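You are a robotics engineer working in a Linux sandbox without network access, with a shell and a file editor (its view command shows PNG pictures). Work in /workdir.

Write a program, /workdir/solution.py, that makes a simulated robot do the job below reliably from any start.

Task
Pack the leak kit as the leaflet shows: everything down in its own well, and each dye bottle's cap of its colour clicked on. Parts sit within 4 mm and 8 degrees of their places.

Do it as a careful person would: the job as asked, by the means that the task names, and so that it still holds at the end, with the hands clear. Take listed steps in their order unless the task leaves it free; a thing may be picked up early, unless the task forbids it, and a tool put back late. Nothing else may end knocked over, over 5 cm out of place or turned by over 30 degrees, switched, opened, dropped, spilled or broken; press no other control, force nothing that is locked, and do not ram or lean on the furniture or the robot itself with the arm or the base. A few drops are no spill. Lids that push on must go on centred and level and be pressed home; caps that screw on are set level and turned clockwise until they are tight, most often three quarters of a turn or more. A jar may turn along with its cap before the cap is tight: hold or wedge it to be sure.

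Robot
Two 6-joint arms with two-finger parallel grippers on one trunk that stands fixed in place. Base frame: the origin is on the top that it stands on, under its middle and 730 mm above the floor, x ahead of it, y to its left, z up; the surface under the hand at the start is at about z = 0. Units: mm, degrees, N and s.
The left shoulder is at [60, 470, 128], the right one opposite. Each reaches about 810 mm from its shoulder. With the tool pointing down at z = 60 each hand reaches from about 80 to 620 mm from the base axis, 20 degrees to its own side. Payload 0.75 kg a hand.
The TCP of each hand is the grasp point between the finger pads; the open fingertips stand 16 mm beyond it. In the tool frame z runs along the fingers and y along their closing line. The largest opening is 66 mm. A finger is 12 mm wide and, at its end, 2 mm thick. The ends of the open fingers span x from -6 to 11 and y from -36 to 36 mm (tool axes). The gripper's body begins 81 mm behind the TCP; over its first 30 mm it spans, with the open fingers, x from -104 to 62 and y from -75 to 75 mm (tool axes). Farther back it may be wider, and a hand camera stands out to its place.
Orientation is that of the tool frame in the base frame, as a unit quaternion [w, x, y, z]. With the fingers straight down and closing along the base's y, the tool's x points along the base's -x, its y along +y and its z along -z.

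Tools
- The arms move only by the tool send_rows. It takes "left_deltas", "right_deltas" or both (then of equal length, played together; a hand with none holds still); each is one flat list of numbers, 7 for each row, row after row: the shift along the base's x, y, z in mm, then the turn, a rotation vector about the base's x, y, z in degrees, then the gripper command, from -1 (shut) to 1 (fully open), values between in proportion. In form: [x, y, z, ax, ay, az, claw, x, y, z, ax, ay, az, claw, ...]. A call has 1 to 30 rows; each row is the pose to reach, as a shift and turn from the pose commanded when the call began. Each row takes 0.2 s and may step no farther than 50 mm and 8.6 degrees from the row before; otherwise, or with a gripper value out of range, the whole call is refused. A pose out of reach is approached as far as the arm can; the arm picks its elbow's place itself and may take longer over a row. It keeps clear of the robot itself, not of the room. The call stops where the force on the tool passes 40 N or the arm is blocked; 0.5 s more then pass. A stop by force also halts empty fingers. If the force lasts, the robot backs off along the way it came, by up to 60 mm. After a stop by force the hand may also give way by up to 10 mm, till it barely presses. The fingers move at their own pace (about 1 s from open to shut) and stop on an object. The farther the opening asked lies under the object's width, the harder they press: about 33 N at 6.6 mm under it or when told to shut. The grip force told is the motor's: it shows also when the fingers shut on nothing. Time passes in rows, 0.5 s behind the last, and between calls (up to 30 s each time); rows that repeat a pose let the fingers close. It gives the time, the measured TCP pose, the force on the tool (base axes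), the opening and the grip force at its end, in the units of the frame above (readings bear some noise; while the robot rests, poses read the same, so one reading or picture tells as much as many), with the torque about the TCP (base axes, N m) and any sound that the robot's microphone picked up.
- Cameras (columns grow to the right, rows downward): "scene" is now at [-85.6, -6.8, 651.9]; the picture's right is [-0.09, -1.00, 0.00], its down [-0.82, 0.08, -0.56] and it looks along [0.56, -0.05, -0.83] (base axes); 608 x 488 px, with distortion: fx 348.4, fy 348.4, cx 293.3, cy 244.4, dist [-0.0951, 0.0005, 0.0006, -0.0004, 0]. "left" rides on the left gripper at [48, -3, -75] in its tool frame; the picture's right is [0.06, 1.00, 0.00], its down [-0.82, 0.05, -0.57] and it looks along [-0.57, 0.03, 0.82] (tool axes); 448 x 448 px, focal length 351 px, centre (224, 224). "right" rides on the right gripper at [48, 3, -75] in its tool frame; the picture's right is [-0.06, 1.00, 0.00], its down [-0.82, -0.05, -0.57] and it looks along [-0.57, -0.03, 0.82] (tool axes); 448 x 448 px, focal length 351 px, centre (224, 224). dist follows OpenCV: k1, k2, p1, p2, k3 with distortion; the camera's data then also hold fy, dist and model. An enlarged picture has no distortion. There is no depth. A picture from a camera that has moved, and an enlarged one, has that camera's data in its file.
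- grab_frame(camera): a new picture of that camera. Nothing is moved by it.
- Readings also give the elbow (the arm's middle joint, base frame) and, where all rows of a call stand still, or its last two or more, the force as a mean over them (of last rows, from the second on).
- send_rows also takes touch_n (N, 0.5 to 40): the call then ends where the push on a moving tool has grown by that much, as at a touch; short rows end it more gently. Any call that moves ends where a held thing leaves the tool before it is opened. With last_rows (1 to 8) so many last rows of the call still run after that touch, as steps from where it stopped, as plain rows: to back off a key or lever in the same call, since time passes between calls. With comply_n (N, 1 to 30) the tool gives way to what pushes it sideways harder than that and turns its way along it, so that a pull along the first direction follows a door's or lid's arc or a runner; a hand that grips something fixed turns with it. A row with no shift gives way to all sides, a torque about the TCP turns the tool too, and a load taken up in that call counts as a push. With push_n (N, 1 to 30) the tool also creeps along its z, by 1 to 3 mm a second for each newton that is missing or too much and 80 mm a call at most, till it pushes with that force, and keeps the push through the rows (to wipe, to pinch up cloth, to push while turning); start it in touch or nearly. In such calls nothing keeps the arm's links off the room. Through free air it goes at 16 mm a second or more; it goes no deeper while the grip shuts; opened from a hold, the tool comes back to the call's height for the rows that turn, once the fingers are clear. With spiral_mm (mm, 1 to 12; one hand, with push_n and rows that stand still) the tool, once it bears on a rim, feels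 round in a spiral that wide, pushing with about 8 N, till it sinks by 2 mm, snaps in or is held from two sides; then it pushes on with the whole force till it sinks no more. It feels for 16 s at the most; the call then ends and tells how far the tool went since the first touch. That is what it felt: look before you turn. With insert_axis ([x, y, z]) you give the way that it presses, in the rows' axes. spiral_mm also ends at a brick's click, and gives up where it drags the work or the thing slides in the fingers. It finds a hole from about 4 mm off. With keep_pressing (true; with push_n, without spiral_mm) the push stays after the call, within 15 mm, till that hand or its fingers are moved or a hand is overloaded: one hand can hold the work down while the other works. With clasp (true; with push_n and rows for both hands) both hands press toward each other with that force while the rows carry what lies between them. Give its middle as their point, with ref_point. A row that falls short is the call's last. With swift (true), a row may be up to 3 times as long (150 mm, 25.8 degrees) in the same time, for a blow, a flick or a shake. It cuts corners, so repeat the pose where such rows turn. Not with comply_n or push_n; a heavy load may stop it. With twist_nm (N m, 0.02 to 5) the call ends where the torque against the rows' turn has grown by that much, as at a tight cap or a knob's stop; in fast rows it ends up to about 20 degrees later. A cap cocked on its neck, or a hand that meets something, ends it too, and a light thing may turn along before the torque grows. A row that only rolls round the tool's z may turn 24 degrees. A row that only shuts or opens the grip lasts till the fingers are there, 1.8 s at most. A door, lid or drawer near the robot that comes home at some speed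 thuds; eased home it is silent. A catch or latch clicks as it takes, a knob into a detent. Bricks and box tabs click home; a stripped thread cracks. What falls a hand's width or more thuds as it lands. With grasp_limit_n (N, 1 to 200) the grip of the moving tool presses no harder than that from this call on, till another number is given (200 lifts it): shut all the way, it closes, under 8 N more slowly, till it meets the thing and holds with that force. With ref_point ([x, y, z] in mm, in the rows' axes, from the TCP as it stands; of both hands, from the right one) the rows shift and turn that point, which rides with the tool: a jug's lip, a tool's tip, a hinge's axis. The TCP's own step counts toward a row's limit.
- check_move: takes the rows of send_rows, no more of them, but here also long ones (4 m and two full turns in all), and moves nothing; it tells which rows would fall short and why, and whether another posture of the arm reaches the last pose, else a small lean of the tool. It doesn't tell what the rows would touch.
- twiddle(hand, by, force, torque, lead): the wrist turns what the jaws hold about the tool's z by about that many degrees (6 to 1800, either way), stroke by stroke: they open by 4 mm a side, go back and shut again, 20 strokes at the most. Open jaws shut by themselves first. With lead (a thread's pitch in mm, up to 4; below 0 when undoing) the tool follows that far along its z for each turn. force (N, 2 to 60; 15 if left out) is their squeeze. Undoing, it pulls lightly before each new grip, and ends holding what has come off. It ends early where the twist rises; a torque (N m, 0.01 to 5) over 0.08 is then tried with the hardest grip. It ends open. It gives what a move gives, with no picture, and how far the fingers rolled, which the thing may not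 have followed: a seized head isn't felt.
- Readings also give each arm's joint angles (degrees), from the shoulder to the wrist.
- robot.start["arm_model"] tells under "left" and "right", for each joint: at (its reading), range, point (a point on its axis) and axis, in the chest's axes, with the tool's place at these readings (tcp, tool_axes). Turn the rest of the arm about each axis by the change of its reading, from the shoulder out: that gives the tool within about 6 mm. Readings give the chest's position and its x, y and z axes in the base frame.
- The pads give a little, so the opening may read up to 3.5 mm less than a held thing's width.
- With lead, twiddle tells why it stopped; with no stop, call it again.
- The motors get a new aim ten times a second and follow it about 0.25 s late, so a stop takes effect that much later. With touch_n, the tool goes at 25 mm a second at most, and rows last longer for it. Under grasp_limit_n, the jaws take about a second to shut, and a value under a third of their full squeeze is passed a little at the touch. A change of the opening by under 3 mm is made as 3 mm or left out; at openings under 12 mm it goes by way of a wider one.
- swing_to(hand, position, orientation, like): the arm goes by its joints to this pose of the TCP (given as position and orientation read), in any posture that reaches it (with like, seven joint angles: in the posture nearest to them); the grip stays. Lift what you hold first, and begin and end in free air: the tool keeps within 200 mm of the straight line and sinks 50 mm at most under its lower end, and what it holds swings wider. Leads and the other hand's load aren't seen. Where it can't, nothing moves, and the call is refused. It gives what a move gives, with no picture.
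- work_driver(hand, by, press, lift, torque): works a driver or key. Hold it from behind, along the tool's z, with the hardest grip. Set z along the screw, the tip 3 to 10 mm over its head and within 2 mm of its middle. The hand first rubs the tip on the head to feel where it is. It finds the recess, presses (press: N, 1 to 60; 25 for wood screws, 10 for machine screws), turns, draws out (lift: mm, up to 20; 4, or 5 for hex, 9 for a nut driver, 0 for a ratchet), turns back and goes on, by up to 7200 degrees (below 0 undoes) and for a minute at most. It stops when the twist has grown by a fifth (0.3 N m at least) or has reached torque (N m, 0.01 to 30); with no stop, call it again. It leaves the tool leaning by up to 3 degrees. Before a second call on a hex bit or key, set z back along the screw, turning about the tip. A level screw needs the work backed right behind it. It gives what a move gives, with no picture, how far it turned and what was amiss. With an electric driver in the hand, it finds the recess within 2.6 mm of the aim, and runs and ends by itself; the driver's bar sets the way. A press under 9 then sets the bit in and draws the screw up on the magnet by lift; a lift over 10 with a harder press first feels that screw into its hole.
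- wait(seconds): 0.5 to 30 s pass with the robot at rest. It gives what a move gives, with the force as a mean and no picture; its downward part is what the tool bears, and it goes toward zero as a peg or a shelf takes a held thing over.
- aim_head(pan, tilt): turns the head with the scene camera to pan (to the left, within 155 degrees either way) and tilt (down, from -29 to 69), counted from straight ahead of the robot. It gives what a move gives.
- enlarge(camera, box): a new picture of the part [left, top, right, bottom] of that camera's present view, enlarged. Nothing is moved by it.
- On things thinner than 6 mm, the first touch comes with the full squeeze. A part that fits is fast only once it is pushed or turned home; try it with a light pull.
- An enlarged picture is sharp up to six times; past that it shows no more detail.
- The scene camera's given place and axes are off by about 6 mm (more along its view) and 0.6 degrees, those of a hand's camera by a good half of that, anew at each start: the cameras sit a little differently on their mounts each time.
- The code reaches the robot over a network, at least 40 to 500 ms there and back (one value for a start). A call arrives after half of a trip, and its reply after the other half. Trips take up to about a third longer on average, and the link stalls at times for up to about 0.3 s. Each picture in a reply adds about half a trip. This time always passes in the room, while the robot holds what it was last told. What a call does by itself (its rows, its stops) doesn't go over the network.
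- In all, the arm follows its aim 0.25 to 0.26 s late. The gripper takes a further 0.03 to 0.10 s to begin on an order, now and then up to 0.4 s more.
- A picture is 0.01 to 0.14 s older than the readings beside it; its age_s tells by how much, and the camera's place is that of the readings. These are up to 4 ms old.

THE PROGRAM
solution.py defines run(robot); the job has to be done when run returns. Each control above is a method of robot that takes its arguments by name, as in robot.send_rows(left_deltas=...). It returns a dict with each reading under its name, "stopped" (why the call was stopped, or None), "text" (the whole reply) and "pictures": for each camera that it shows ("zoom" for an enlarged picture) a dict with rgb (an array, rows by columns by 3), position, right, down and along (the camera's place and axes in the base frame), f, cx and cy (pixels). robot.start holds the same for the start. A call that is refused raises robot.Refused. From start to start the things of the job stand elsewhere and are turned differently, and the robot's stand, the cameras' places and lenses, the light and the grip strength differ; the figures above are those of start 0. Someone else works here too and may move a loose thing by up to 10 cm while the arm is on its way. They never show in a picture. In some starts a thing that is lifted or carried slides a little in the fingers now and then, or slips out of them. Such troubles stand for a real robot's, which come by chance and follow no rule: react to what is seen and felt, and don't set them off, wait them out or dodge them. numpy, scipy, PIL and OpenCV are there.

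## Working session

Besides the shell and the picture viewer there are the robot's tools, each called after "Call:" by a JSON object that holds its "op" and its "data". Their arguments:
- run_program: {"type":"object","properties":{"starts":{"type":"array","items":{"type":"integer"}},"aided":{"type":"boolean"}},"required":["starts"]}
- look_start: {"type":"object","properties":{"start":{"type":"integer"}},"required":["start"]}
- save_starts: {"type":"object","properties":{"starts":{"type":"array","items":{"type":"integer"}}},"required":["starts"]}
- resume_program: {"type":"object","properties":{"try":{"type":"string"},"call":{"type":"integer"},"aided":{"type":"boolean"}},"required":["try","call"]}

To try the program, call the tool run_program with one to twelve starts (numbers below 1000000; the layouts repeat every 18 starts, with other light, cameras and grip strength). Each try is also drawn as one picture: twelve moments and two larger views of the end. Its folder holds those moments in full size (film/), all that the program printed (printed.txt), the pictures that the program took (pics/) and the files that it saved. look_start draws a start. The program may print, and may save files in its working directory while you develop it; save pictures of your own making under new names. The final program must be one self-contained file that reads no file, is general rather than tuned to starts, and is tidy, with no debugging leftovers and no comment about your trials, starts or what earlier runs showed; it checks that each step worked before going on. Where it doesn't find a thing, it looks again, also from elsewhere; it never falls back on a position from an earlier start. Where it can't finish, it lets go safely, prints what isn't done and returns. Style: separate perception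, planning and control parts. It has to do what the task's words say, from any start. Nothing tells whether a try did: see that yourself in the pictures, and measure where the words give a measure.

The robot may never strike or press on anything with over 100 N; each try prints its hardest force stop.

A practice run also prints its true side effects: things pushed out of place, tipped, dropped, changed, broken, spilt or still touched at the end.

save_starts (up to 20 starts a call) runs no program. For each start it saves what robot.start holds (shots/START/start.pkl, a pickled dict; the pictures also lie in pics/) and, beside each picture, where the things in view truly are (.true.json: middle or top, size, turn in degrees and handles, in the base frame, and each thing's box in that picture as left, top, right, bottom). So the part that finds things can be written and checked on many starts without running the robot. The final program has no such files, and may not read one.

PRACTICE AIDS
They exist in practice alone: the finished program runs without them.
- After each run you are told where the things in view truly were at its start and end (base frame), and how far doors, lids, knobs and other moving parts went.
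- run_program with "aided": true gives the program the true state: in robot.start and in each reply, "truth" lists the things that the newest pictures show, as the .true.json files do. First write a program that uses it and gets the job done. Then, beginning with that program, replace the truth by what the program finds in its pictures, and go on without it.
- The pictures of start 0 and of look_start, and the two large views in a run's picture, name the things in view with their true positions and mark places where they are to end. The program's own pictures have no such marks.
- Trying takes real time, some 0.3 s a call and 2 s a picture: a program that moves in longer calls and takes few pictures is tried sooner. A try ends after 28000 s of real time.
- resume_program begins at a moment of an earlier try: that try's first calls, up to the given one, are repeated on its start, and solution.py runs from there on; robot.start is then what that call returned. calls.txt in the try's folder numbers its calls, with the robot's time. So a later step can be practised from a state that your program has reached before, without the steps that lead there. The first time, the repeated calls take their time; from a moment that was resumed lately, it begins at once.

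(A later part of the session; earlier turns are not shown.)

```bash
cd /workdir; cat src/i_job.py; cat src/g_arm.py
```

```text
# ======================================================================================
# The job: the leaflet's steps, with a check after each part and a way back from setbacks
# ======================================================================================

class Packer:
    def __init__(self, robot):
        self.world, self.moves_left = World(), 80
        self.finder = Finder(self.world, Overview(robot, self.arms))
        self.hands = {name: Hand(robot, name, self.finder) for name in ('left', 'right')}
        self.planner = Planner(self.world, {name: hand.space for name, hand in self.hands.items()})

    def attempt(self, step, *arguments, tries=1):
        """Runs a step; after a setback, brings the hands to order. Tells whether the step ran through."""
        for _ in range(tries):
            try:
                step(*arguments)
                return True
            except Setback as setback:
                print('setback:', setback)
            for hand in 2 * list(self.hands.values()):
                with suppress(Setback):
                    hand.recover()
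        return False

    def arms(self):
        return [body for hand in self.hands.values() for body in hand.outline()]

    def holder(self):
        return next((hand for hand in self.hands.values() if hand.part), None)

    def use(self, name):
        """The hand of this name, the other one being out of its way."""
        for other, hand in self.hands.items():
            if other != name:
                hand.park()
        return self.hands[name]

    def park(self):
        for hand in self.hands.values():
            hand.park()

    def prepare(self):
        """Finds everything, and calibrates the arms."""
        for hand in self.hands.values():
            if not hand.kin.sightings:
                hand.swing_out()
        if self.world.leaflet is None and not self.finder.find_workplace():
            raise Setback('the case or the leaflet is not found')
        self.survey(thorough=False, hopeful=True)
        for name in self.hands:
            if not self.use(name).calibrate():
                raise Setback(f'the {name} hand does not see the case')

    def survey(self, thorough, hopeful):
        """Looks from the head for the parts that are missing, with the hands out of the way."""
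        self.park()
        for part in self.finder.inventory(self.finder.panorama(), thorough, hopeful):
            self.finder.inspect(part)

    def scout(self, part):
        """Looks for a part from the hands."""
        places, chances = self.finder.hideouts()
        for name in self.hands:
            for view in self.use(name).scout(places, chances):
                if part in self.finder.inventory([view], True):
                    return

    def locate(self, part):
        """Checks that the loose parts still lie where they did, and looks for those that don't: from the head, and
        for the part that is wanted now also from the hands."""
        self.finder.review([other for other in self.world.parts if other.pose is not None and not other.packed])
        if self.world.missing():
            self.survey(thorough=True, hopeful=False)
        if part.pose is None:
            self.scout(part)
        if part.pose is None:
            self.survey(thorough=True, hopeful=True)
        if part.pose is None:
            raise Setback(f'the {part.name} is not found')

    def judge(self, hand, part):
        """Looks how a part lies: from the hand where it is and, if that is at its well, also from the head."""
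        world, view = self.world, hand.register(part.centre())
        if hand.see(part, view, 4):
            if part.bottle is None and world.near_seat(part, 8, 12, 30):
                hand.park()
                self.finder.triangulate(part, view)
                world.note_lean(part)
            world.settle(part)

    def examine(self, part):
        """The same from the nearer hand, sent there for the purpose."""
        hand = self.use('left' if part.centre()[1] > 0 else 'right')
        hand.overlook(part)
        self.judge(hand, part)

    def advance(self, part):
        """Takes a part one move nearer to being packed."""
        self.locate(part)
        part.clicked = part.clicked and self.world.near_seat(part, 4, 4, 12)
        if part.clicked:
            return self.world.settle(part)
        if part.last is not None and part.bottle is None and self.world.near_seat(part, 6, 6, 12):
            return self.examine(part)
        for _ in range(3):
            part.steady.add(part.present_rest())
            usual = self.planner.pressing_move if self.world.lodged(part) else self.planner.first_move
            first = usual(part) or not part.cramped and self.planner.makeshift_move(part)
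            if not first:
                return self.dislodge(part)
            hand = self.use(first[0])
            if hand.grasp(part, *first[1:]):
                if self.world.lodged(part):
                    hand.press_on()
                    return self.judge(hand, part)
                hand.lift()
                return self.deliver(hand)
        raise Setback(f'the pose of the {part.name} is in doubt')

    def dislodge(self, part):
        """Rolls a part that no hand can take into the open, once it has been looked at closely."""
        move, part.cramped = part.last is None and self.planner.rolling_move(part), False
        if not move:
            return self.examine(part)
        hand = self.use(move[0])
        hand.roll(part, *move[1:])
        self.judge(hand, part)

    def deliver(self, hand, aside=False):
        """Carries the held part to its seat or to a stopover, and looks how it lies there."""
        part = hand.part
        for _ in range(4):
            move = self.planner.next_move(part, hand.arm.name, hand.held_grasp(), aside)
            if hand.put_back() if move.arm is None else hand.set_down(move):
                return self.judge(hand, part)
        raise Setback(f'the {part.name} keeps shifting in the fingers')

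    def free_hands(self):
        """Sets down what a hand still holds after a setback."""
        for step in (lambda hand: self.deliver(hand, aside=True), Hand.put_back, Hand.abandon, Hand.let_go):
            if self.holder():
                self.attempt(step, self.holder())

    def pack(self, part):
        for _ in range(12):
            if self.moves_left and not part.packed and (part.bottle is None or part.bottle.packed):
                self.moves_left -= 1
                self.attempt(self.advance, part)
                self.free_hands()

    def check(self):
        """Looks over the packed parts with the hands clear, and takes those that seem amiss as not packed."""
        self.park()
        self.finder.audit()


def run(robot):
    packer = Packer(robot)
    parts = list(packer.world.parts)
    if packer.attempt(packer.prepare, tries=2):
        for _ in range(3):
            for part in parts:
                packer.pack(part)
            done = [part.packed for part in parts]
            if packer.attempt(packer.check, tries=3) and all(part.packed for part in parts) or not any(done):
                break
    left = [part.name for part in parts if not part.packed]
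    print('Not packed: ' + ', '.join(left) if left else 'The kit is packed.')


# ======================================================================================
# Control: moving one arm and its fingers
# ======================================================================================

class Setback(Exception):
    """A step didn't go as planned."""


class Arm:
    """Moves one arm by joint paths, aiming ahead of each joint by its sag and its friction."""

    JUMP = np.array([.12, .25, .6, .25, .5, .3])  # a joint that breaks loose goes at least so far
    SCATTER = np.array([.06, .12, .2, .1, .17, .13])  # and it comes to rest about so far from where it should
    TEAMS = np.insert((np.arange(32)[:, None] >> np.arange(5)) & 1, 1, 1, 1)  # the shoulder with any of the other joints

    def __init__(self, robot, name):
        self.robot, self.name, self.reading = robot, name, robot.start
        mount = inverse(self.read_pose()) @ View(robot.start['pictures'][name]).place
        self.kin = Kinematics(robot.start['arm_model'][name], np.array(robot.start['chest position']), mount)
        self.opening, self.aim, self.way, self.adrift = Gripper.FULL_OPENING, None, np.zeros(6), True
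        self.trim = np.zeros((2, 6))  # what each joint's lag has been found to differ by, going back and going on
        self.clicked = False

    def value(self, key):
        return self.reading[f'{self.name}_{key}']

    def read_pose(self):
        w, x, y, z = self.value('orientation')
        return pose(self.value('position'), Rotation.from_quat([x, y, z, w]).as_matrix())

    def joints(self):
        """The joint readings, sharpened by the finer reading of the tool's pose."""
        q = np.delete(np.array(self.value('joint angles')), 2)
        weight = 1 / np.array([.1, .1, .1, .06, .06, .06])
        slope = self.kin.jacobian(q) * weight[:, None]
        miss = difference(self.read_pose(), self.kin.nominal(q)[0]) * weight
        return q + np.linalg.solve(slope.T @ slope + np.eye(6) / .05 ** 2, slope.T @ miss)

    def tool(self):
        return self.kin.tool(self.joints())

    def width(self):
        return self.value('gripper_width')

    def lag(self, q, way):
        """By how much the joints stay off their aim at q, when they last moved this way (-1 to 1 each)."""
        T, elbow, wrist = self.kin.nominal(q)
        out = [np.linalg.norm(p[:2] - self.kin.shoulder[:2]) for p in (elbow, wrist, wrist + 75 * T[:3, 2])]
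        load = np.dot(out, [8.9e-3, 3.7e-3, 7.4e-3]) * np.array([0, 1, 0, 0, 0, 0])
        sag, friction = .21 * load + [0, 0, .33, 0, 0, 0], .07 * load + [.16, .63, .45, .19, .27, .22]
        return sag - way * friction + ((1 - way) * self.trim[0] + (1 + way) * self.trim[1]) / 2

    def note_lag(self, moved):
        """Learns from where these joints have come to rest in free air."""
        q = self.joints()
        self.trim += .3 * np.clip(q - self.aim - self.lag(q, self.way), -1, 1) * moved * (self.way == [[-1], [1]])

    def command(self, control, **arguments):
        try:
            self.reading = getattr(self.robot, control)(**arguments)
        except self.robot.Refused as refusal:
            raise Setback(f'refused: {refusal}') from None
        self.clicked |= any(sound in self.reading['text'] for sound in ('snap', 'click'))
        if self.reading['stopped']:
            self.aim, self.way, self.adrift = self.joints(), np.zeros(6), True
            raise Setback(self.reading['stopped'])

    def anchor(self):
        """Makes the commanded pose known again, by commanding the present one outright. Needs free air."""
        q = self.joints()
        aim = q - self.lag(q, np.zeros(6))
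        T = self.kin.nominal(aim)[0]
        x, y, z, w = Rotation.from_matrix(T[:3, :3]).as_quat().tolist()
        self.command('swing_to', hand=self.name, position=T[:3, 3].tolist(), orientation=[w, x, y, z], like=np.insert(q, 2, 0).tolist())
        self.aim, self.way, self.adrift = aim, np.zeros(6), False

    def play(self, aims, **options):
        """Sends one row for each aim, and more where aims lie too far apart."""
        rows = [self.aim]
        for aim in aims:
            step = difference(self.kin.nominal(aim)[0], self.kin.nominal(rows[-1])[0])
            parts = int(max(np.linalg.norm(step[:3]) / 47, np.linalg.norm(step[3:]) / 8.2)) + 1
            rows += list(np.linspace(rows[-1], aim, parts + 1)[1:])
        rows = np.array(rows[1:])
        while len(rows):
            deltas = difference(self.kin.nominal(rows[:30])[0], self.kin.nominal(self.aim)[0])
            count = int(np.argmax(np.r_[np.linalg.norm(deltas[:, 3:], axis=1), 180] > 165))
            flat = np.c_[deltas[:count], np.full(count, 2 * self.opening / Gripper.FULL_OPENING - 1)].ravel().tolist()
            self.command('send_rows', **{self.name + '_deltas': flat}, **options)
            self.aim, rows = rows[count - 1], rows[count:]

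    def follow(self, path, speed):
        """Goes through the joint readings of a path at a speed, or at one for each, setting off and arriving gently."""
        corners = np.vstack([self.joints(), path])
        marks = np.arange(len(corners))
        shares = np.linspace(0, len(path), 200)
        dense = np.array([np.interp(shares, marks, joint) for joint in corners.T]).T
        poses = self.kin.nominal(dense)[0]
        steps = difference(poses[1:], poses[:-1])
        spans = np.r_[0, np.maximum(np.linalg.norm(steps[:, :3], axis=1), 5.2 * np.linalg.norm(steps[:, 3:], axis=1)) + 1e-6]
        gone, limit = np.cumsum(spans), np.interp(shares, marks[1:], np.broadcast_to(speed, len(path)))
        limit[[0, -1]] = 25
        clock = np.cumsum(spans / (limit + 4 * np.abs(gone[:, None] - gone)).min(1))
        ticks = np.linspace(0, clock[-1], int(clock[-1] / .2) + 2)[1:]
        aims, before = [], corners[0]
        for q in np.array([np.interp(ticks, clock, joint) for joint in dense.T]).T:
            self.way = np.clip(self.way + (q - before) / .08, -1, 1)
            aims.append(q - self.lag(q, self.way))
            before = q
        self.play(aims + aims[-1:])
        self.note_lag(np.ptp(corners, axis=0) > 1)

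    def glide(self, goal, speed=60.):
        """Takes the tool to a pose on a straight line."""
        start = self.tool()
        step = difference(goal, start)
        shares = np.linspace(0, 1, int(np.abs(step).max() / 8) + 2)[1:, None]
        path, ok = self.kin.solve(pose(start[:3, 3] + shares * step[:3], rot(shares * step[3:]) @ start[:3, :3]), 2.5)
        if not ok.all() or np.abs(np.diff(np.vstack([self.joints(), path]), axis=0)).max() > 30:
            raise Setback('out of reach')
        self.follow(path, speed)

    def nudge(self, step, ahead=0., rows=1):
        """Turns those joints whose step isn't zero, and leaves the others stuck where they are."""
        q, moving = self.joints(), step != 0
        self.way = np.where(moving, np.sign(step), self.way)
        return [np.where(moving, q + share * step + ahead - self.lag(q, self.way), self.aim)
                for share in np.r_[np.arange(1, rows + 1) / rows, 1]]

    def heave(self, rise):
        """Raises or lowers the tool by the shoulder alone, which never lets it swerve."""
        q = self.joints()
        self.play(self.nudge(self.kin.heaved(q, rise) - q, rows=int(abs(rise) / 7) + 1))

    def height(self, goal, point):
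        """How far a point of the tool is above where the goal puts it."""
        return ((self.tool() - goal) @ pose(point))[2, 3]

    def correction(self, goal, point, tolerance):
        """The joints' step that brings a point of the tool to where the goal puts it. A joint takes no part where
        its scatter would cost more than it gains, by the tolerance of each shift and turn."""
        q = self.joints()
        landed = self.kin.heaved(q, -self.height(goal, point), point)
        miss = difference(goal @ pose(point), self.kin.tool(landed) @ pose(point))
        slope = self.kin.jacobian(landed, point) / tolerance[:, None]
        teams = slope * self.TEAMS[:, None]
        across = np.swapaxes(teams, 1, 2)
        steps = np.linalg.solve(across @ teams + np.eye(6) / 2.5 ** 2, (across @ (miss / tolerance))[..., None])[..., 0]
        level = slope - np.outer(slope[:, 1], slope[2] / slope[2, 1])
        costs = ((miss / tolerance - steps @ slope.T) ** 2).sum(1) + self.TEAMS @ (.5 * ((level * self.SCATTER) ** 2).sum(0) + .5)
        return landed - q + steps[costs.argmin()]

    def line_up(self, goal, point, tolerance, tries=7):
        """Sets the other joints, in free air above the goal, so that the shoulder alone can lower the tool onto it.
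        Tells whether anything had to move."""
        start = self.reading
        for _ in range(tries):
            step = self.correction(goal, point, tolerance) * (1 - SHOULDER)
            if not step.any():
                break
            q, rises = self.joints(), self.kin.jacobian(self.joints(), point)[2]
            lowest = self.height(goal, point) + np.minimum(step * rises - (step != 0) * self.JUMP * np.abs(rises), 0).sum()
            if lowest < 3:
                self.heave(6 - lowest)
                continue
            short = (step != 0) & (np.abs(step) < self.JUMP)
            run_up = np.where(short, step + 1.4 * self.JUMP * np.where(np.abs(rises) > 1, np.sign(rises), -np.sign(step)), step)
            aims = self.nudge(run_up)
            if short.any():
                self.way = np.where(short, np.sign(step - run_up), self.way)
                aims += [np.where(short, q + step - self.lag(q, self.way), aims[-1])] * 2
            self.play(aims)
            self.note_lag(step != 0)
        return self.reading is not start

    def lower(self, goal, point, slack=1.2):
        """Lowers a point of the tool by the shoulder to the height that the goal gives it, never pressing hard; tells
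        how far above that it stays."""
        for ahead in (-.1, .1, .4):
            height, q = self.height(goal, point), self.joints()
            if height < slack:
                break
            self.play(self.nudge(self.kin.heaved(q, -height, point) - q, ahead, int(height / 4) + 1))
        return self.height(goal, point)

    def sink(self, goal, point, tolerance):
        """Takes a point of the tool straight down to where the goal puts it; tells how far above that it stays."""
        self.play(self.nudge(self.correction(goal, point, tolerance), rows=2))
        return self.height(goal, point)

    def stray(self, goal):
        """The level shift and the turn that would bring the fingertips in line with the goal."""
        return difference(goal @ pose(Gripper.TIP), self.tool() @ pose(Gripper.TIP)) * (1, 1, 0, 1, 1, 1)

    def press(self, force, step, farthest=np.inf):
        """Presses straight down with the fingertips, by aiming past the joints as far as they give under that force
        (N) but no more than farthest, and aside by a shift and turn."""
        q, self.way = self.joints(), SHOULDER
        aside, (turns, shift) = np.linalg.solve(self.kin.jacobian(q, Gripper.TIP), step), self.kin.give(q, Gripper.TIP)
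        self.play([q + aside + min(force, farthest / abs(shift[2])) * turns - self.lag(q, self.way)] * 3)

    def relax(self):
        """Aims each joint at the middle of its friction, so that the tool presses on nothing and stays where it is."""
        q, self.way = self.joints(), np.zeros(6)
        self.play([q - self.lag(q, self.way)])

    def grip(self, opening, force=200.):
        """Sets the fingers, and waits till they are there or hold something."""
        rows = 1 + int(abs(opening - self.width()) / 33)
        self.opening = opening
        self.play([self.aim] * rows, grasp_limit_n=float(force))

    def look(self):
        """A view from the hand's camera, placed by the calibration."""
        view = View(self.robot.grab_frame(camera=self.name)['pictures'][self.name], self.tool() @ self.kin.lens())
        return view.screen([(Gripper.shape(self.width() + 2 * (self.opening == 0)), self.tool())])
```

```bash
cd /workdir; cat src/d_wsearch.py
```

```text
# ======================================================================================
# Perception: searching pictures for the case, the leaflet and the parts
# ======================================================================================

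PLAIN = [PAINT[name] for name in ('mat', 'foam', 'table')]


class Survey:
    """A view at half its size, with how well the known bodies explain each of its pixels."""

    def __init__(self, view, bodies, small_things=True):
        self.view, self.small_things, (width, height) = view, small_things, view.size // 2
        self.pixels = 2 * grid(range(width), range(height)) + .5
        self.rays = view.rays(self.pixels).reshape(-1, 3)
        self.depth, self.paint, _ = (a.reshape(height, width) for a in cast(bodies + view.screens(), view.eye, self.rays))
        small = cv2.resize(view.rgb[:2 * height, :2 * width], (int(width), int(height)), interpolation=cv2.INTER_AREA)
        self.tones, plain = tones(small), np.isin(self.paint, PLAIN)
        self.misfits, self.known = {}, np.where(self.paint == PAINT['unknown'], 3, 6).astype(np.float32)
        if small_things:
            span = np.clip(30 * view.f / np.median(np.minimum(self.depth, 1000)), 8, 100)
            usual = tones(cv2.medianBlur(small, 2 * int(span) + 1))
            self.known = np.minimum(self.known, (((self.tones - usual) / np.float32([.05, .07, .11])) ** 2).sum(-1))
        plain = plain if (self.paint == PAINT['mat']).mean() < .03 else self.paint == PAINT['mat']
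        if plain.any():
            self.tones -= np.median(self.tones[plain] - PAINT_TONES[self.paint[plain]], 0)
        self.explain(self.paint)
        self.known[self.paint == PAINT['finger']] = 0

    def misfit(self, paint):
        """How unlike a paint each pixel is; shade and glare make a colour paler, but keep its hue."""
        if paint not in self.misfits:
            tone = PAINT_TONES[paint]
            strength, hue = np.linalg.norm(tone[:2]), unit(tone[:2])
            axes = np.array([np.r_[hue, 0] / (.12 + .25 * strength), np.r_[-hue[1], hue[0], 0] / (.06 + .08 * strength), Z / .27])
            axes *= 2 if paint in PLAIN else 1
            self.misfits[paint] = np.minimum((((self.tones - tone) @ axes.T.astype(np.float32)) ** 2).sum(-1), 9)
        return self.misfits[paint]

    def explain(self, paints):
        for paint in np.unique(paints[paints >= 0]):
            near = cv2.dilate((paints == paint).astype(np.uint8), np.ones((3, 3), np.uint8)) > 0
            self.known[near] = np.minimum(self.known, self.misfit(paint))[near]

    def add(self, shape, T):
        """Takes one more body as known, with all that lies within its outline."""
        depth, paint, _ = (a.reshape(self.depth.shape) for a in cast([(shape, T)], self.view.eye, self.rays))
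        inside = depth < self.depth
        self.explain(np.where(inside, paint, -1))
        self.known[inside], self.depth[inside] = 0, depth[inside]

    def unexplained(self, points, size):
        """Whether anything that is not yet known shows at these points, or within size of them."""
        pixels = self.view.project(points)
        span = int(size * self.view.f / np.median(np.linalg.norm(points - self.view.eye, axis=1)) / 2) + 1
        u, v = np.clip(pixels / 2, 0, self.view.size // 2 - 1).astype(int).T
        return self.view.shows(pixels, 8) & (cv2.blur(self.known, (span, span))[v, u] >= 1.2 * self.small_things - 1e-3)

    def sweep(self, shape, T, shifts):
        """How much better the pixels are explained with the shape at T moved by each of the shifts, less what stays
        unexplained round its outline."""
        view, middles = self.view, apply(T, [shape.middle])[0] + shifts
        far = ((middles - view.eye) @ view.place[:3, 2:3]).astype(np.float32)
        size = np.sort(shape.high - shape.low)
        steps = np.arange(-1.3 * shape.reach, 1.3 * shape.reach, np.sqrt(size[1] * size[2]) / 11) * 1.2 * view.f / far.mean()
        offsets = grid(steps, steps).reshape(-1, 2).astype(np.float32)
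        depth, paints, which = cast([(shape, shifted(T, shifts.mean(0)))], view.eye,
                                    view.rays(view.project(middles.mean(0)) + offsets))
        inside = which == 0
        ring = cv2.dilate(inside.astype(np.uint8).reshape(len(steps), -1), np.ones((3, 3), np.uint8)).ravel() > inside
        centres = view.project(middles).astype(np.float32)

        def cells(mask):
            return tuple(np.clip((centres[:, k:k + 1] + far.mean() / far * offsets[mask, k]) / 2 + .25, 0,
                                 self.known.shape[1 - k] - 1).astype(np.int32) for k in (1, 0))

        kinds, layer, counts = np.unique(paints[inside], return_inverse=True, return_counts=True)
        v, u = cells(inside)
        gains = np.array([self.known - self.misfit(paint) for paint in kinds])[layer, v, u]
        weights = counts[layer] ** -.5 / np.sqrt(counts).sum()
        if not self.small_things:
            return gains @ weights
        away = np.linalg.norm(middles - view.eye, axis=1)[:, None] + depth[inside] - np.linalg.norm(middles.mean(0) - view.eye)
        stray = (self.known * np.where(self.paint == PAINT['unknown'], .12, .4))[cells(ring)].mean(1)
        return (gains * (self.depth[v, u] > away - 12)) @ weights - stray


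def likely_poses(surveys, shape, poses, places, count, apart):
    """The best (score, pose, view) triples for a shape at these poses moved to these places, some way apart."""
    found, middle = [], places + apply(poses[0], [shape.middle])[0] * Z
    nearest = np.argmin([survey.view.off_centre(middle) for survey in surveys], 0)
    for k, survey in enumerate(surveys):
        here = places[(nearest == k) & survey.unexplained(middle, shape.reach)]
        bearings = np.round(unit(here - survey.view.eye) @ (3.5 * survey.view.place[:3, :2]) * survey.small_things) @ (1, 100)
        for patch in [here[bearings == bearing] for bearing in np.unique(bearings)]:
            for T in poses:
                scores = survey.sweep(shape, T, patch)
                for _ in range(4):
                    best = scores.argmax()
                    found.append((scores[best], shifted(T, patch[best]), survey.view))
                    scores[np.linalg.norm(patch - patch[best], axis=1) < apart] = -np.inf
    found.sort(key=lambda triple: -triple[0])
    kept = []
    for triple in found[:400]:
        near = [other for other in kept if np.linalg.norm(apply(other[1] - triple[1], [shape.middle])) < apart]
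        if len(kept) < count and len(near) < 3 and all(np.abs(other[1] - triple[1])[:3, :3].max() > .3 for other in near):
            kept.append(triple)
    return kept


class Overview:
    """The scene camera, its pose set right by the case that stands level on the mat."""

    def __init__(self, robot, arms):
        self.robot, self.arms, self.fix, self.whole = robot, arms, np.eye(4), None

    def aim(self, pan):
        self.robot.aim_head(pan=float(pan), tilt=50.)
        self.whole = self.robot.grab_frame(camera='scene')['pictures']['scene']

    def look(self, centre, radius):
        """An enlarged view of what lies within radius of a point."""
        whole = View(self.whole)
        local = (np.asarray(centre) - whole.eye) @ whole.place[:3, :3]
        flat, (k1, k2) = local[:2] / local[2], self.whole['dist'][:2]
        half = np.minimum(radius / local[2] * whole.f * whole.size / whole.size[1], whole.size / 2 - 1)
        middle = flat * (1 + k1 * (flat @ flat) + k2 * (flat @ flat) ** 2) * whole.f + whole.centre
        middle = np.clip(middle, half, whole.size - half)
        view = View(self.robot.enlarge(camera='scene', box=np.r_[middle - half, middle + half].tolist())['pictures']['zoom'])
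        view.place = self.fix @ view.place
        return view.screen(self.arms())


RESTING, ASKEW = np.array([6, 6, 1, 1, 1, 12.]), np.array([6, 6, 6, 12, 12, 12.])


def best_agreeing(view, shape, poses, around):
    """That of the poses at which the shape's edges agree best with the view."""
    def agreement(T):
        contour = Contour(view, shape, T, around + view.screens())
        if not len(contour.points):
            return 0
        pixels, normals, scale = contour.project(T)
        strength = contour.strength(pixels, normals, np.array([-.7, 0, .7]) * np.median(scale)).max(1)
        return (np.minimum(strength, 1).sum() + 1.5) / (len(strength) + 10)

    return max(poses, key=agreement)


def second_guess(view, part, T, around):
    """Tries what a part's outline says little about: all angles of a bung's wing, all shifts along a stick."""
    if part.winged:
        *body, wing = part.shape.solids
        return best_agreeing(view, Shape([wing]), T @ spin(2, np.arange(0, 180, 4)), around + [(Shape(body), T)])
    return best_agreeing(view, part.shape, T @ pose(np.outer(pitches(60, 2), Z)), around)


def cap_cues(view, T):
    """How well a view bears out that a cap lies this way round: by the groove near its closed end, and by whether
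    the end that faces the camera has a dark bore."""
    light, middle, axis = np.log(view.smooth.sum(-1) + 30), apply(T, [12 * Z])[0], T[:3, 2]
    lean, side = unit(view.eye - middle) @ axis, unit(np.cross(axis, view.eye - middle))

    def arc(radius, degrees):
        return radius * (np.cross(side, axis) * np.cos(np.radians(degrees))[:, None] + side * np.sin(np.radians(degrees))[:, None])

    profile = sample(light, view.project(middle + arc(9.7, pitches(45, 5))[:, None] + np.outer(np.arange(4.5, 9.6, .25), axis))).mean(0)
    groove = (np.minimum(profile[:-8], profile[8:]) - profile[4:-4]).max()
    rows = np.array([arc(radius, way + pitches(25)) for radius in (7.3, 2.5) for way in (90, -90)])
    face = sample(light, view.project(middle + 12 * np.sign(lean) * axis + rows)).mean(1)
    bore = np.clip((face[:2].min() - face[2:].mean() - .35) / .15, -1, 1) * (abs(lean) > .45)
    return np.clip(groove / .02, 0, 3) - bore * np.sign(lean)


def right_way_round(fit, refit):
    """A cap's outline is much the same from both ends: turns its fit end for end if the view speaks for that."""
    other = refit(fit.pose @ turned(np.eye(4), about(0, 180), fit.shape.middle))
    gain = cap_cues(fit.views[0], other.pose) - cap_cues(fit.views[0], fit.pose)
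    return other if gain + 3 * (other.quality - fit.quality) > 1 else fit


def rib_cue(view, T, around):
    """How well a view bears out that the torch lies this way round: by the dark ribs, which reach closer to one end."""
    facing = unit(np.cross(np.cross(T[:3, 2], view.eye - T[:3, 3]), T[:3, 2]))
    arc = 12 * rot(np.outer(pitches(48, 6), T[:3, 2])) @ facing
    bands = [(T[:3, 3] + arc[:, None] + np.outer(end * np.arange(20, 28), T[:3, 2])).reshape(-1, 3) for end in (1, -1)]
    shown = np.all([view.shows(view.project(band)) & in_sight(around + view.screens(), view.eye, band) for band in bands], 0)
    light = np.log(sample(view.smooth.sum(-1) + 30, view.project(bands))).reshape(2, len(arc), -1).mean(-1)
    plain, ribbed = np.median(np.abs(np.diff(light, 2)), axis=1)
    return np.log((ribbed + .004) / (plain + .004)) if shown.mean() > .9 else 0


def best_fit(view, part, guess, around, spread, reach):
    """Fits a part, with a second guess where the first may well have been far off, and the right way round."""
    fit = Fit([view], part.shape, guess, around, spread, reach)
    if (part.winged or part.homes) and reach > 3:
        fit = max(fit, Fit([view], part.shape, second_guess(view, part, fit.pose, around), around, spread, 2), key=lambda fit: fit.merit)
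    if part.name == 'torch' and fit.quality > .6 and rib_cue(view, fit.pose, around) < -.8:
        fit = Fit([view], part.shape, fit.pose @ spin(0, 180), around, spread, 2)
    return right_way_round(fit, lambda T: Fit([view], part.shape, T, around, spread, 3)) if part.bottle else fit


class Finder:
    """Keeps the world's poses in step with what the scene camera shows."""

    def __init__(self, world, overview):
        self.world, self.overview = world, overview

    def search_case(self, view):
        """The best fit of the case anywhere in front of the robot."""
        world = self.world
        ground = [(world.fixtures[0], pose([460, y, FOAM_TOP])) for y in (-150, 150)]
        places = np.insert(grid(range(330, 620, 10), range(-250, 251, 10)).reshape(-1, 2), 2, FOAM_TOP, 1)
        guesses = likely_poses([Survey(view, ground, False)], world.case_shape, spin(2, np.arange(0, 360, 10)), places, 4, 40)
        return max((Fit([view], world.case_shape, T, ground, [12, 12, 8, .6, .6, 5], 20) for _, T, _ in guesses),
                   key=lambda fit: fit.quality)

    def find_case(self):
        world, view = self.world, self.overview.look([460, 0, FOAM_TOP], 330)
        fit = self.search_case(view)
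        fit = Fit([view], world.case_shape, fit.pose, [(shape, fit.pose) for shape in world.fixtures], [8, 8, 8, .6, .6, 2], 3)
        if fit.quality > .6:
            world.case = pose(np.r_[fit.pose[:2, 3], FOAM_TOP], about(2, heading(fit.pose[:3, 0])))
            self.overview.fix = world.case @ inverse(fit.pose) @ self.overview.fix
        return fit.quality > .6

    def find_leaflet(self, least):
        world, view = self.world, self.overview.look([200, 0, 80], 400)
        around, shape = world.bodies(world.leaflet_shape), world.leaflet_shape
        places = np.insert(grid(range(100, 300, 8), range(-240, 241, 8)).reshape(-1, 2), 2, 0, 1)
        guesses = likely_poses([Survey(view, around, False)], shape, spin(2, pitches(35, 5)), places, 8, 20)
        fit = max((Fit([view], shape, T, around, [15, 40, 1, .2, .2, 4], 40) for _, T, _ in guesses), key=lambda fit: fit.quality)
        if fit.quality > least:
            world.leaflet = fit.pose
        return fit.quality > least

    def find_workplace(self):
        """Finds the case and the leaflet, turning the head if need be."""
        for pan, least in ((0, .7), (-20, .7), (20, .7), (0, .5)):
            self.overview.aim(pan)
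            if self.find_case() and self.find_leaflet(least):
                return True
        return False

    def panorama(self):
        return [self.overview.look(centre, 235) for centre in apply(self.world.case, [(0, y, -20) for y in (-300, 0, 300)])]

    def follow_case(self, view):
        """If the case has been shoved, moves it in the world, and with it the mat and all that lies on them."""
        world = self.world
        fit = Fit([view], world.case_shape, world.case, world.bodies(world.case_shape), [6, 6, .1, .05, .05, 2], 10)
        if fit.quality < .5 and fit.expected > 250:
            found = self.search_case(view).pose
            guess = pose(np.r_[found[:2, 3], FOAM_TOP], about(2, heading(found[:3, 0])))
            fit = Fit([view], world.case_shape, guess, [(shape, guess) for shape in world.fixtures], [6, 6, .1, .05, .05, 2], 10)
        shove = difference(fit.pose, world.case)
        if fit.quality > .6 and fit.count > 150 and np.abs(shove * (1, 1, 0, 0, 0, 3)).max() > 1.2:
            moved = pose(world.case[:3, 3] + shove[:3] * (1, 1, 0), about(2, heading(fit.pose[:3, 0])))
            for part in world.parts:
                if part.pose is not None and world.level(part.centre()[:2]) > 0:
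                    part.pose = moved @ inverse(world.case) @ part.pose
            world.case = moved

    def review(self, parts):
        """Forgets those of these parts that are in plain view of the camera, but no longer where they were."""
        views, gone = self.panorama(), []
        self.follow_case(views[1])
        for part in parts:
            view = min(views, key=lambda view: view.off_centre(part.centre()))
            fit = Fit([view], part.shape, part.pose, self.world.bodies(part.shape), [2, 2, 1.5, 2, 2, 4], 3)
            bare = len(Contour(view, part.shape, part.pose, []).points)
            if fit.quality < .33 and fit.expected > .5 * bare:
                gone.append(part)
        for part in gone:
            self.world.lose(part)
        return gone

    def case_view(self, centre):
        """An enlarged view of a piece of the case, set right by the case itself."""
        world, view = self.world, self.overview.look(centre, 100)
        fit = Fit([view], world.case_shape, world.case, world.bodies(world.case_shape), [1.5, 1.5, .3, .03, .03, .4], 4,
                  apply(inverse(world.case), [centre])[0])
        if fit.quality > .55:
            view.place = world.case @ inverse(fit.pose) @ view.place
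        return view

    def triangulate(self, part, view):
        """Fits a part in the case to a view from the hand and one from the head together, which tell its height."""
        fit = Fit([view, self.case_view(part.centre())], part.shape, part.pose, self.world.bodies(part.shape), [2, 2, 3, 3, 3, 4], 5)
        if fit.quality > .4:
            part.pose = fit.pose

    def audit(self):
        """Forgets the places of those packed parts that plainly show out of their seats."""
        world = self.world
        self.follow_case(self.overview.look(world.case[:3, 3], 235))
        views = [self.case_view(centre) for centre in apply(world.case, [(0, y, 10) for y in (-100, 0, 100)])]
        for part in [part for part in world.parts if part.packed]:
            view = min(views, key=lambda view: view.off_centre(part.centre()))
            fit = Fit([view], part.shape, part.pose, world.bodies(part.shape), [1.5, 1.5, 2, 3, 3, 4], 5)
            seen, part.pose = part.pose, fit.pose
            if fit.expected > 30 and not (fit.quality > .4 and world.near_seat(part, 4, 3.5, 8)):
                world.lose(part)
            else:
                part.pose = seen

    def surveys(self, views, wanted):
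        """Surveys of the views in which all is known but the wanted parts."""
        world = self.world
        surveys = [Survey(view, world.bodies(*[part.shape for part in world.parts])) for view in views]
        for part in world.parts:
            for survey in surveys if part.pose is not None and part not in wanted else ():
                survey.add(part.shape, part.pose)
        return surveys

    def search_near(self, part, view):
        """Looks for a part in one view, lying in any way close to where it is thought to be."""
        places = self.world.ground(True)
        places = places[np.linalg.norm(places[:, :2] - part.centre()[:2], axis=1) < 30]
        return self.sweep_for(part, self.surveys([view], [part]), places, True, .62) if len(places) else None

    def hideouts(self):
        """Places where a lost part may lie, and how likely it is at each: near the case, and out of the head's sight."""
        places = self.world.ground(True, 10) + 8 * Z
        hidden = ~in_sight(self.world.bodies(), apply(self.overview.fix, [self.overview.whole['position']])[0], places)
        return places, (.04 + hidden) / (1 + (np.linalg.norm(places - self.world.case[:3, 3], axis=1) / 250) ** 2)

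    def inventory(self, views, thorough, hopeful=False):
        """Searches the views for the parts whose place isn't known: the surest finds first, to rule out their looks,
        and if hopeful also poor ones."""
        world, surveys = self.world, self.surveys(views, [])
        found = []
        for least in (.68, .55, .42)[:2 + hopeful]:
            for part in sorted(world.missing(), key=lambda part: part.drab):
                fit = self.search(part, surveys, thorough, least)
                if fit:
                    part.pose, found = world.out_of_wall(part, fit.pose), found + [part]
                    for survey in surveys:
                        survey.add(part.shape, part.pose)
        return found

    def search(self, part, surveys, thorough, least):
        """Looks for a part, first where it is most likely; gives the best fit, if it is of the least quality."""
        world, around = self.world, self.world.bodies(part.shape)
        hunches = [(world.case @ home, [1.5, 5, 1, 1, 1, 1.5], least - .2 if part.last is None else .6) for home in part.homes]
        if part.last is not None:
            seats = [world.seat(part)] if part.bottle is None or part.bottle.pose is not None else []
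            hunches += [(T, [3, 3, 4, 4, 4, 6], max(least, .6)) for T in seats + [part.last]]
        for T, spread, enough in hunches:
            view = min((survey.view for survey in surveys), key=lambda view: view.off_centre(T[:3, 3]))
            fit = Fit([view], part.shape, T, around, spread, 6)
            if fit.quality - part.doubt(fit.pose) > enough and fit.count > 25:
                return fit
        return self.sweep_for(part, surveys, world.ground(thorough), thorough, least)

    def sweep_for(self, part, surveys, places, thorough, least):
        """The same at these places, for a part that rests as usual or, if thorough, in any way."""
        guesses, around = [], self.world.bodies(part.shape)
        for rest in part.rests if thorough else part.rests[:part.usual]:
            poses = spin(2, part.headings(rest, 20)) @ rest
            guesses += likely_poses(surveys, part.shape, poses, places, 6 if least > .6 else 12, 15)
        best, merit = None, 0
        for score, T, view in sorted(guesses, key=lambda triple: -triple[0])[:8 if least > .6 else 16]:
            for spread in [RESTING, ASKEW][:1 + thorough] if score > -1.5 and score / 8 + .9 > merit else ():
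                fit = Fit([view], part.shape, T, around, spread, 8)
                quality = fit.quality - part.doubt(fit.pose)
                if quality > (least if score > 0 else .78) and fit.count > 15 and quality + score / 8 - .1 * (spread is ASKEW) > merit:
                    best, merit = fit, quality + score / 8 - .1 * (spread is ASKEW)
        return best

    def inspect(self, part):
        """Sharpens a part's pose in an enlarged view."""
        view = self.overview.look(part.centre(), 95)
        fit = best_fit(view, part, part.pose, self.world.bodies(part.shape), [3, 3, 1, 3, 3, 8], 4)
        if fit.quality > .45:
            part.pose = self.world.out_of_wall(part, fit.pose)
```

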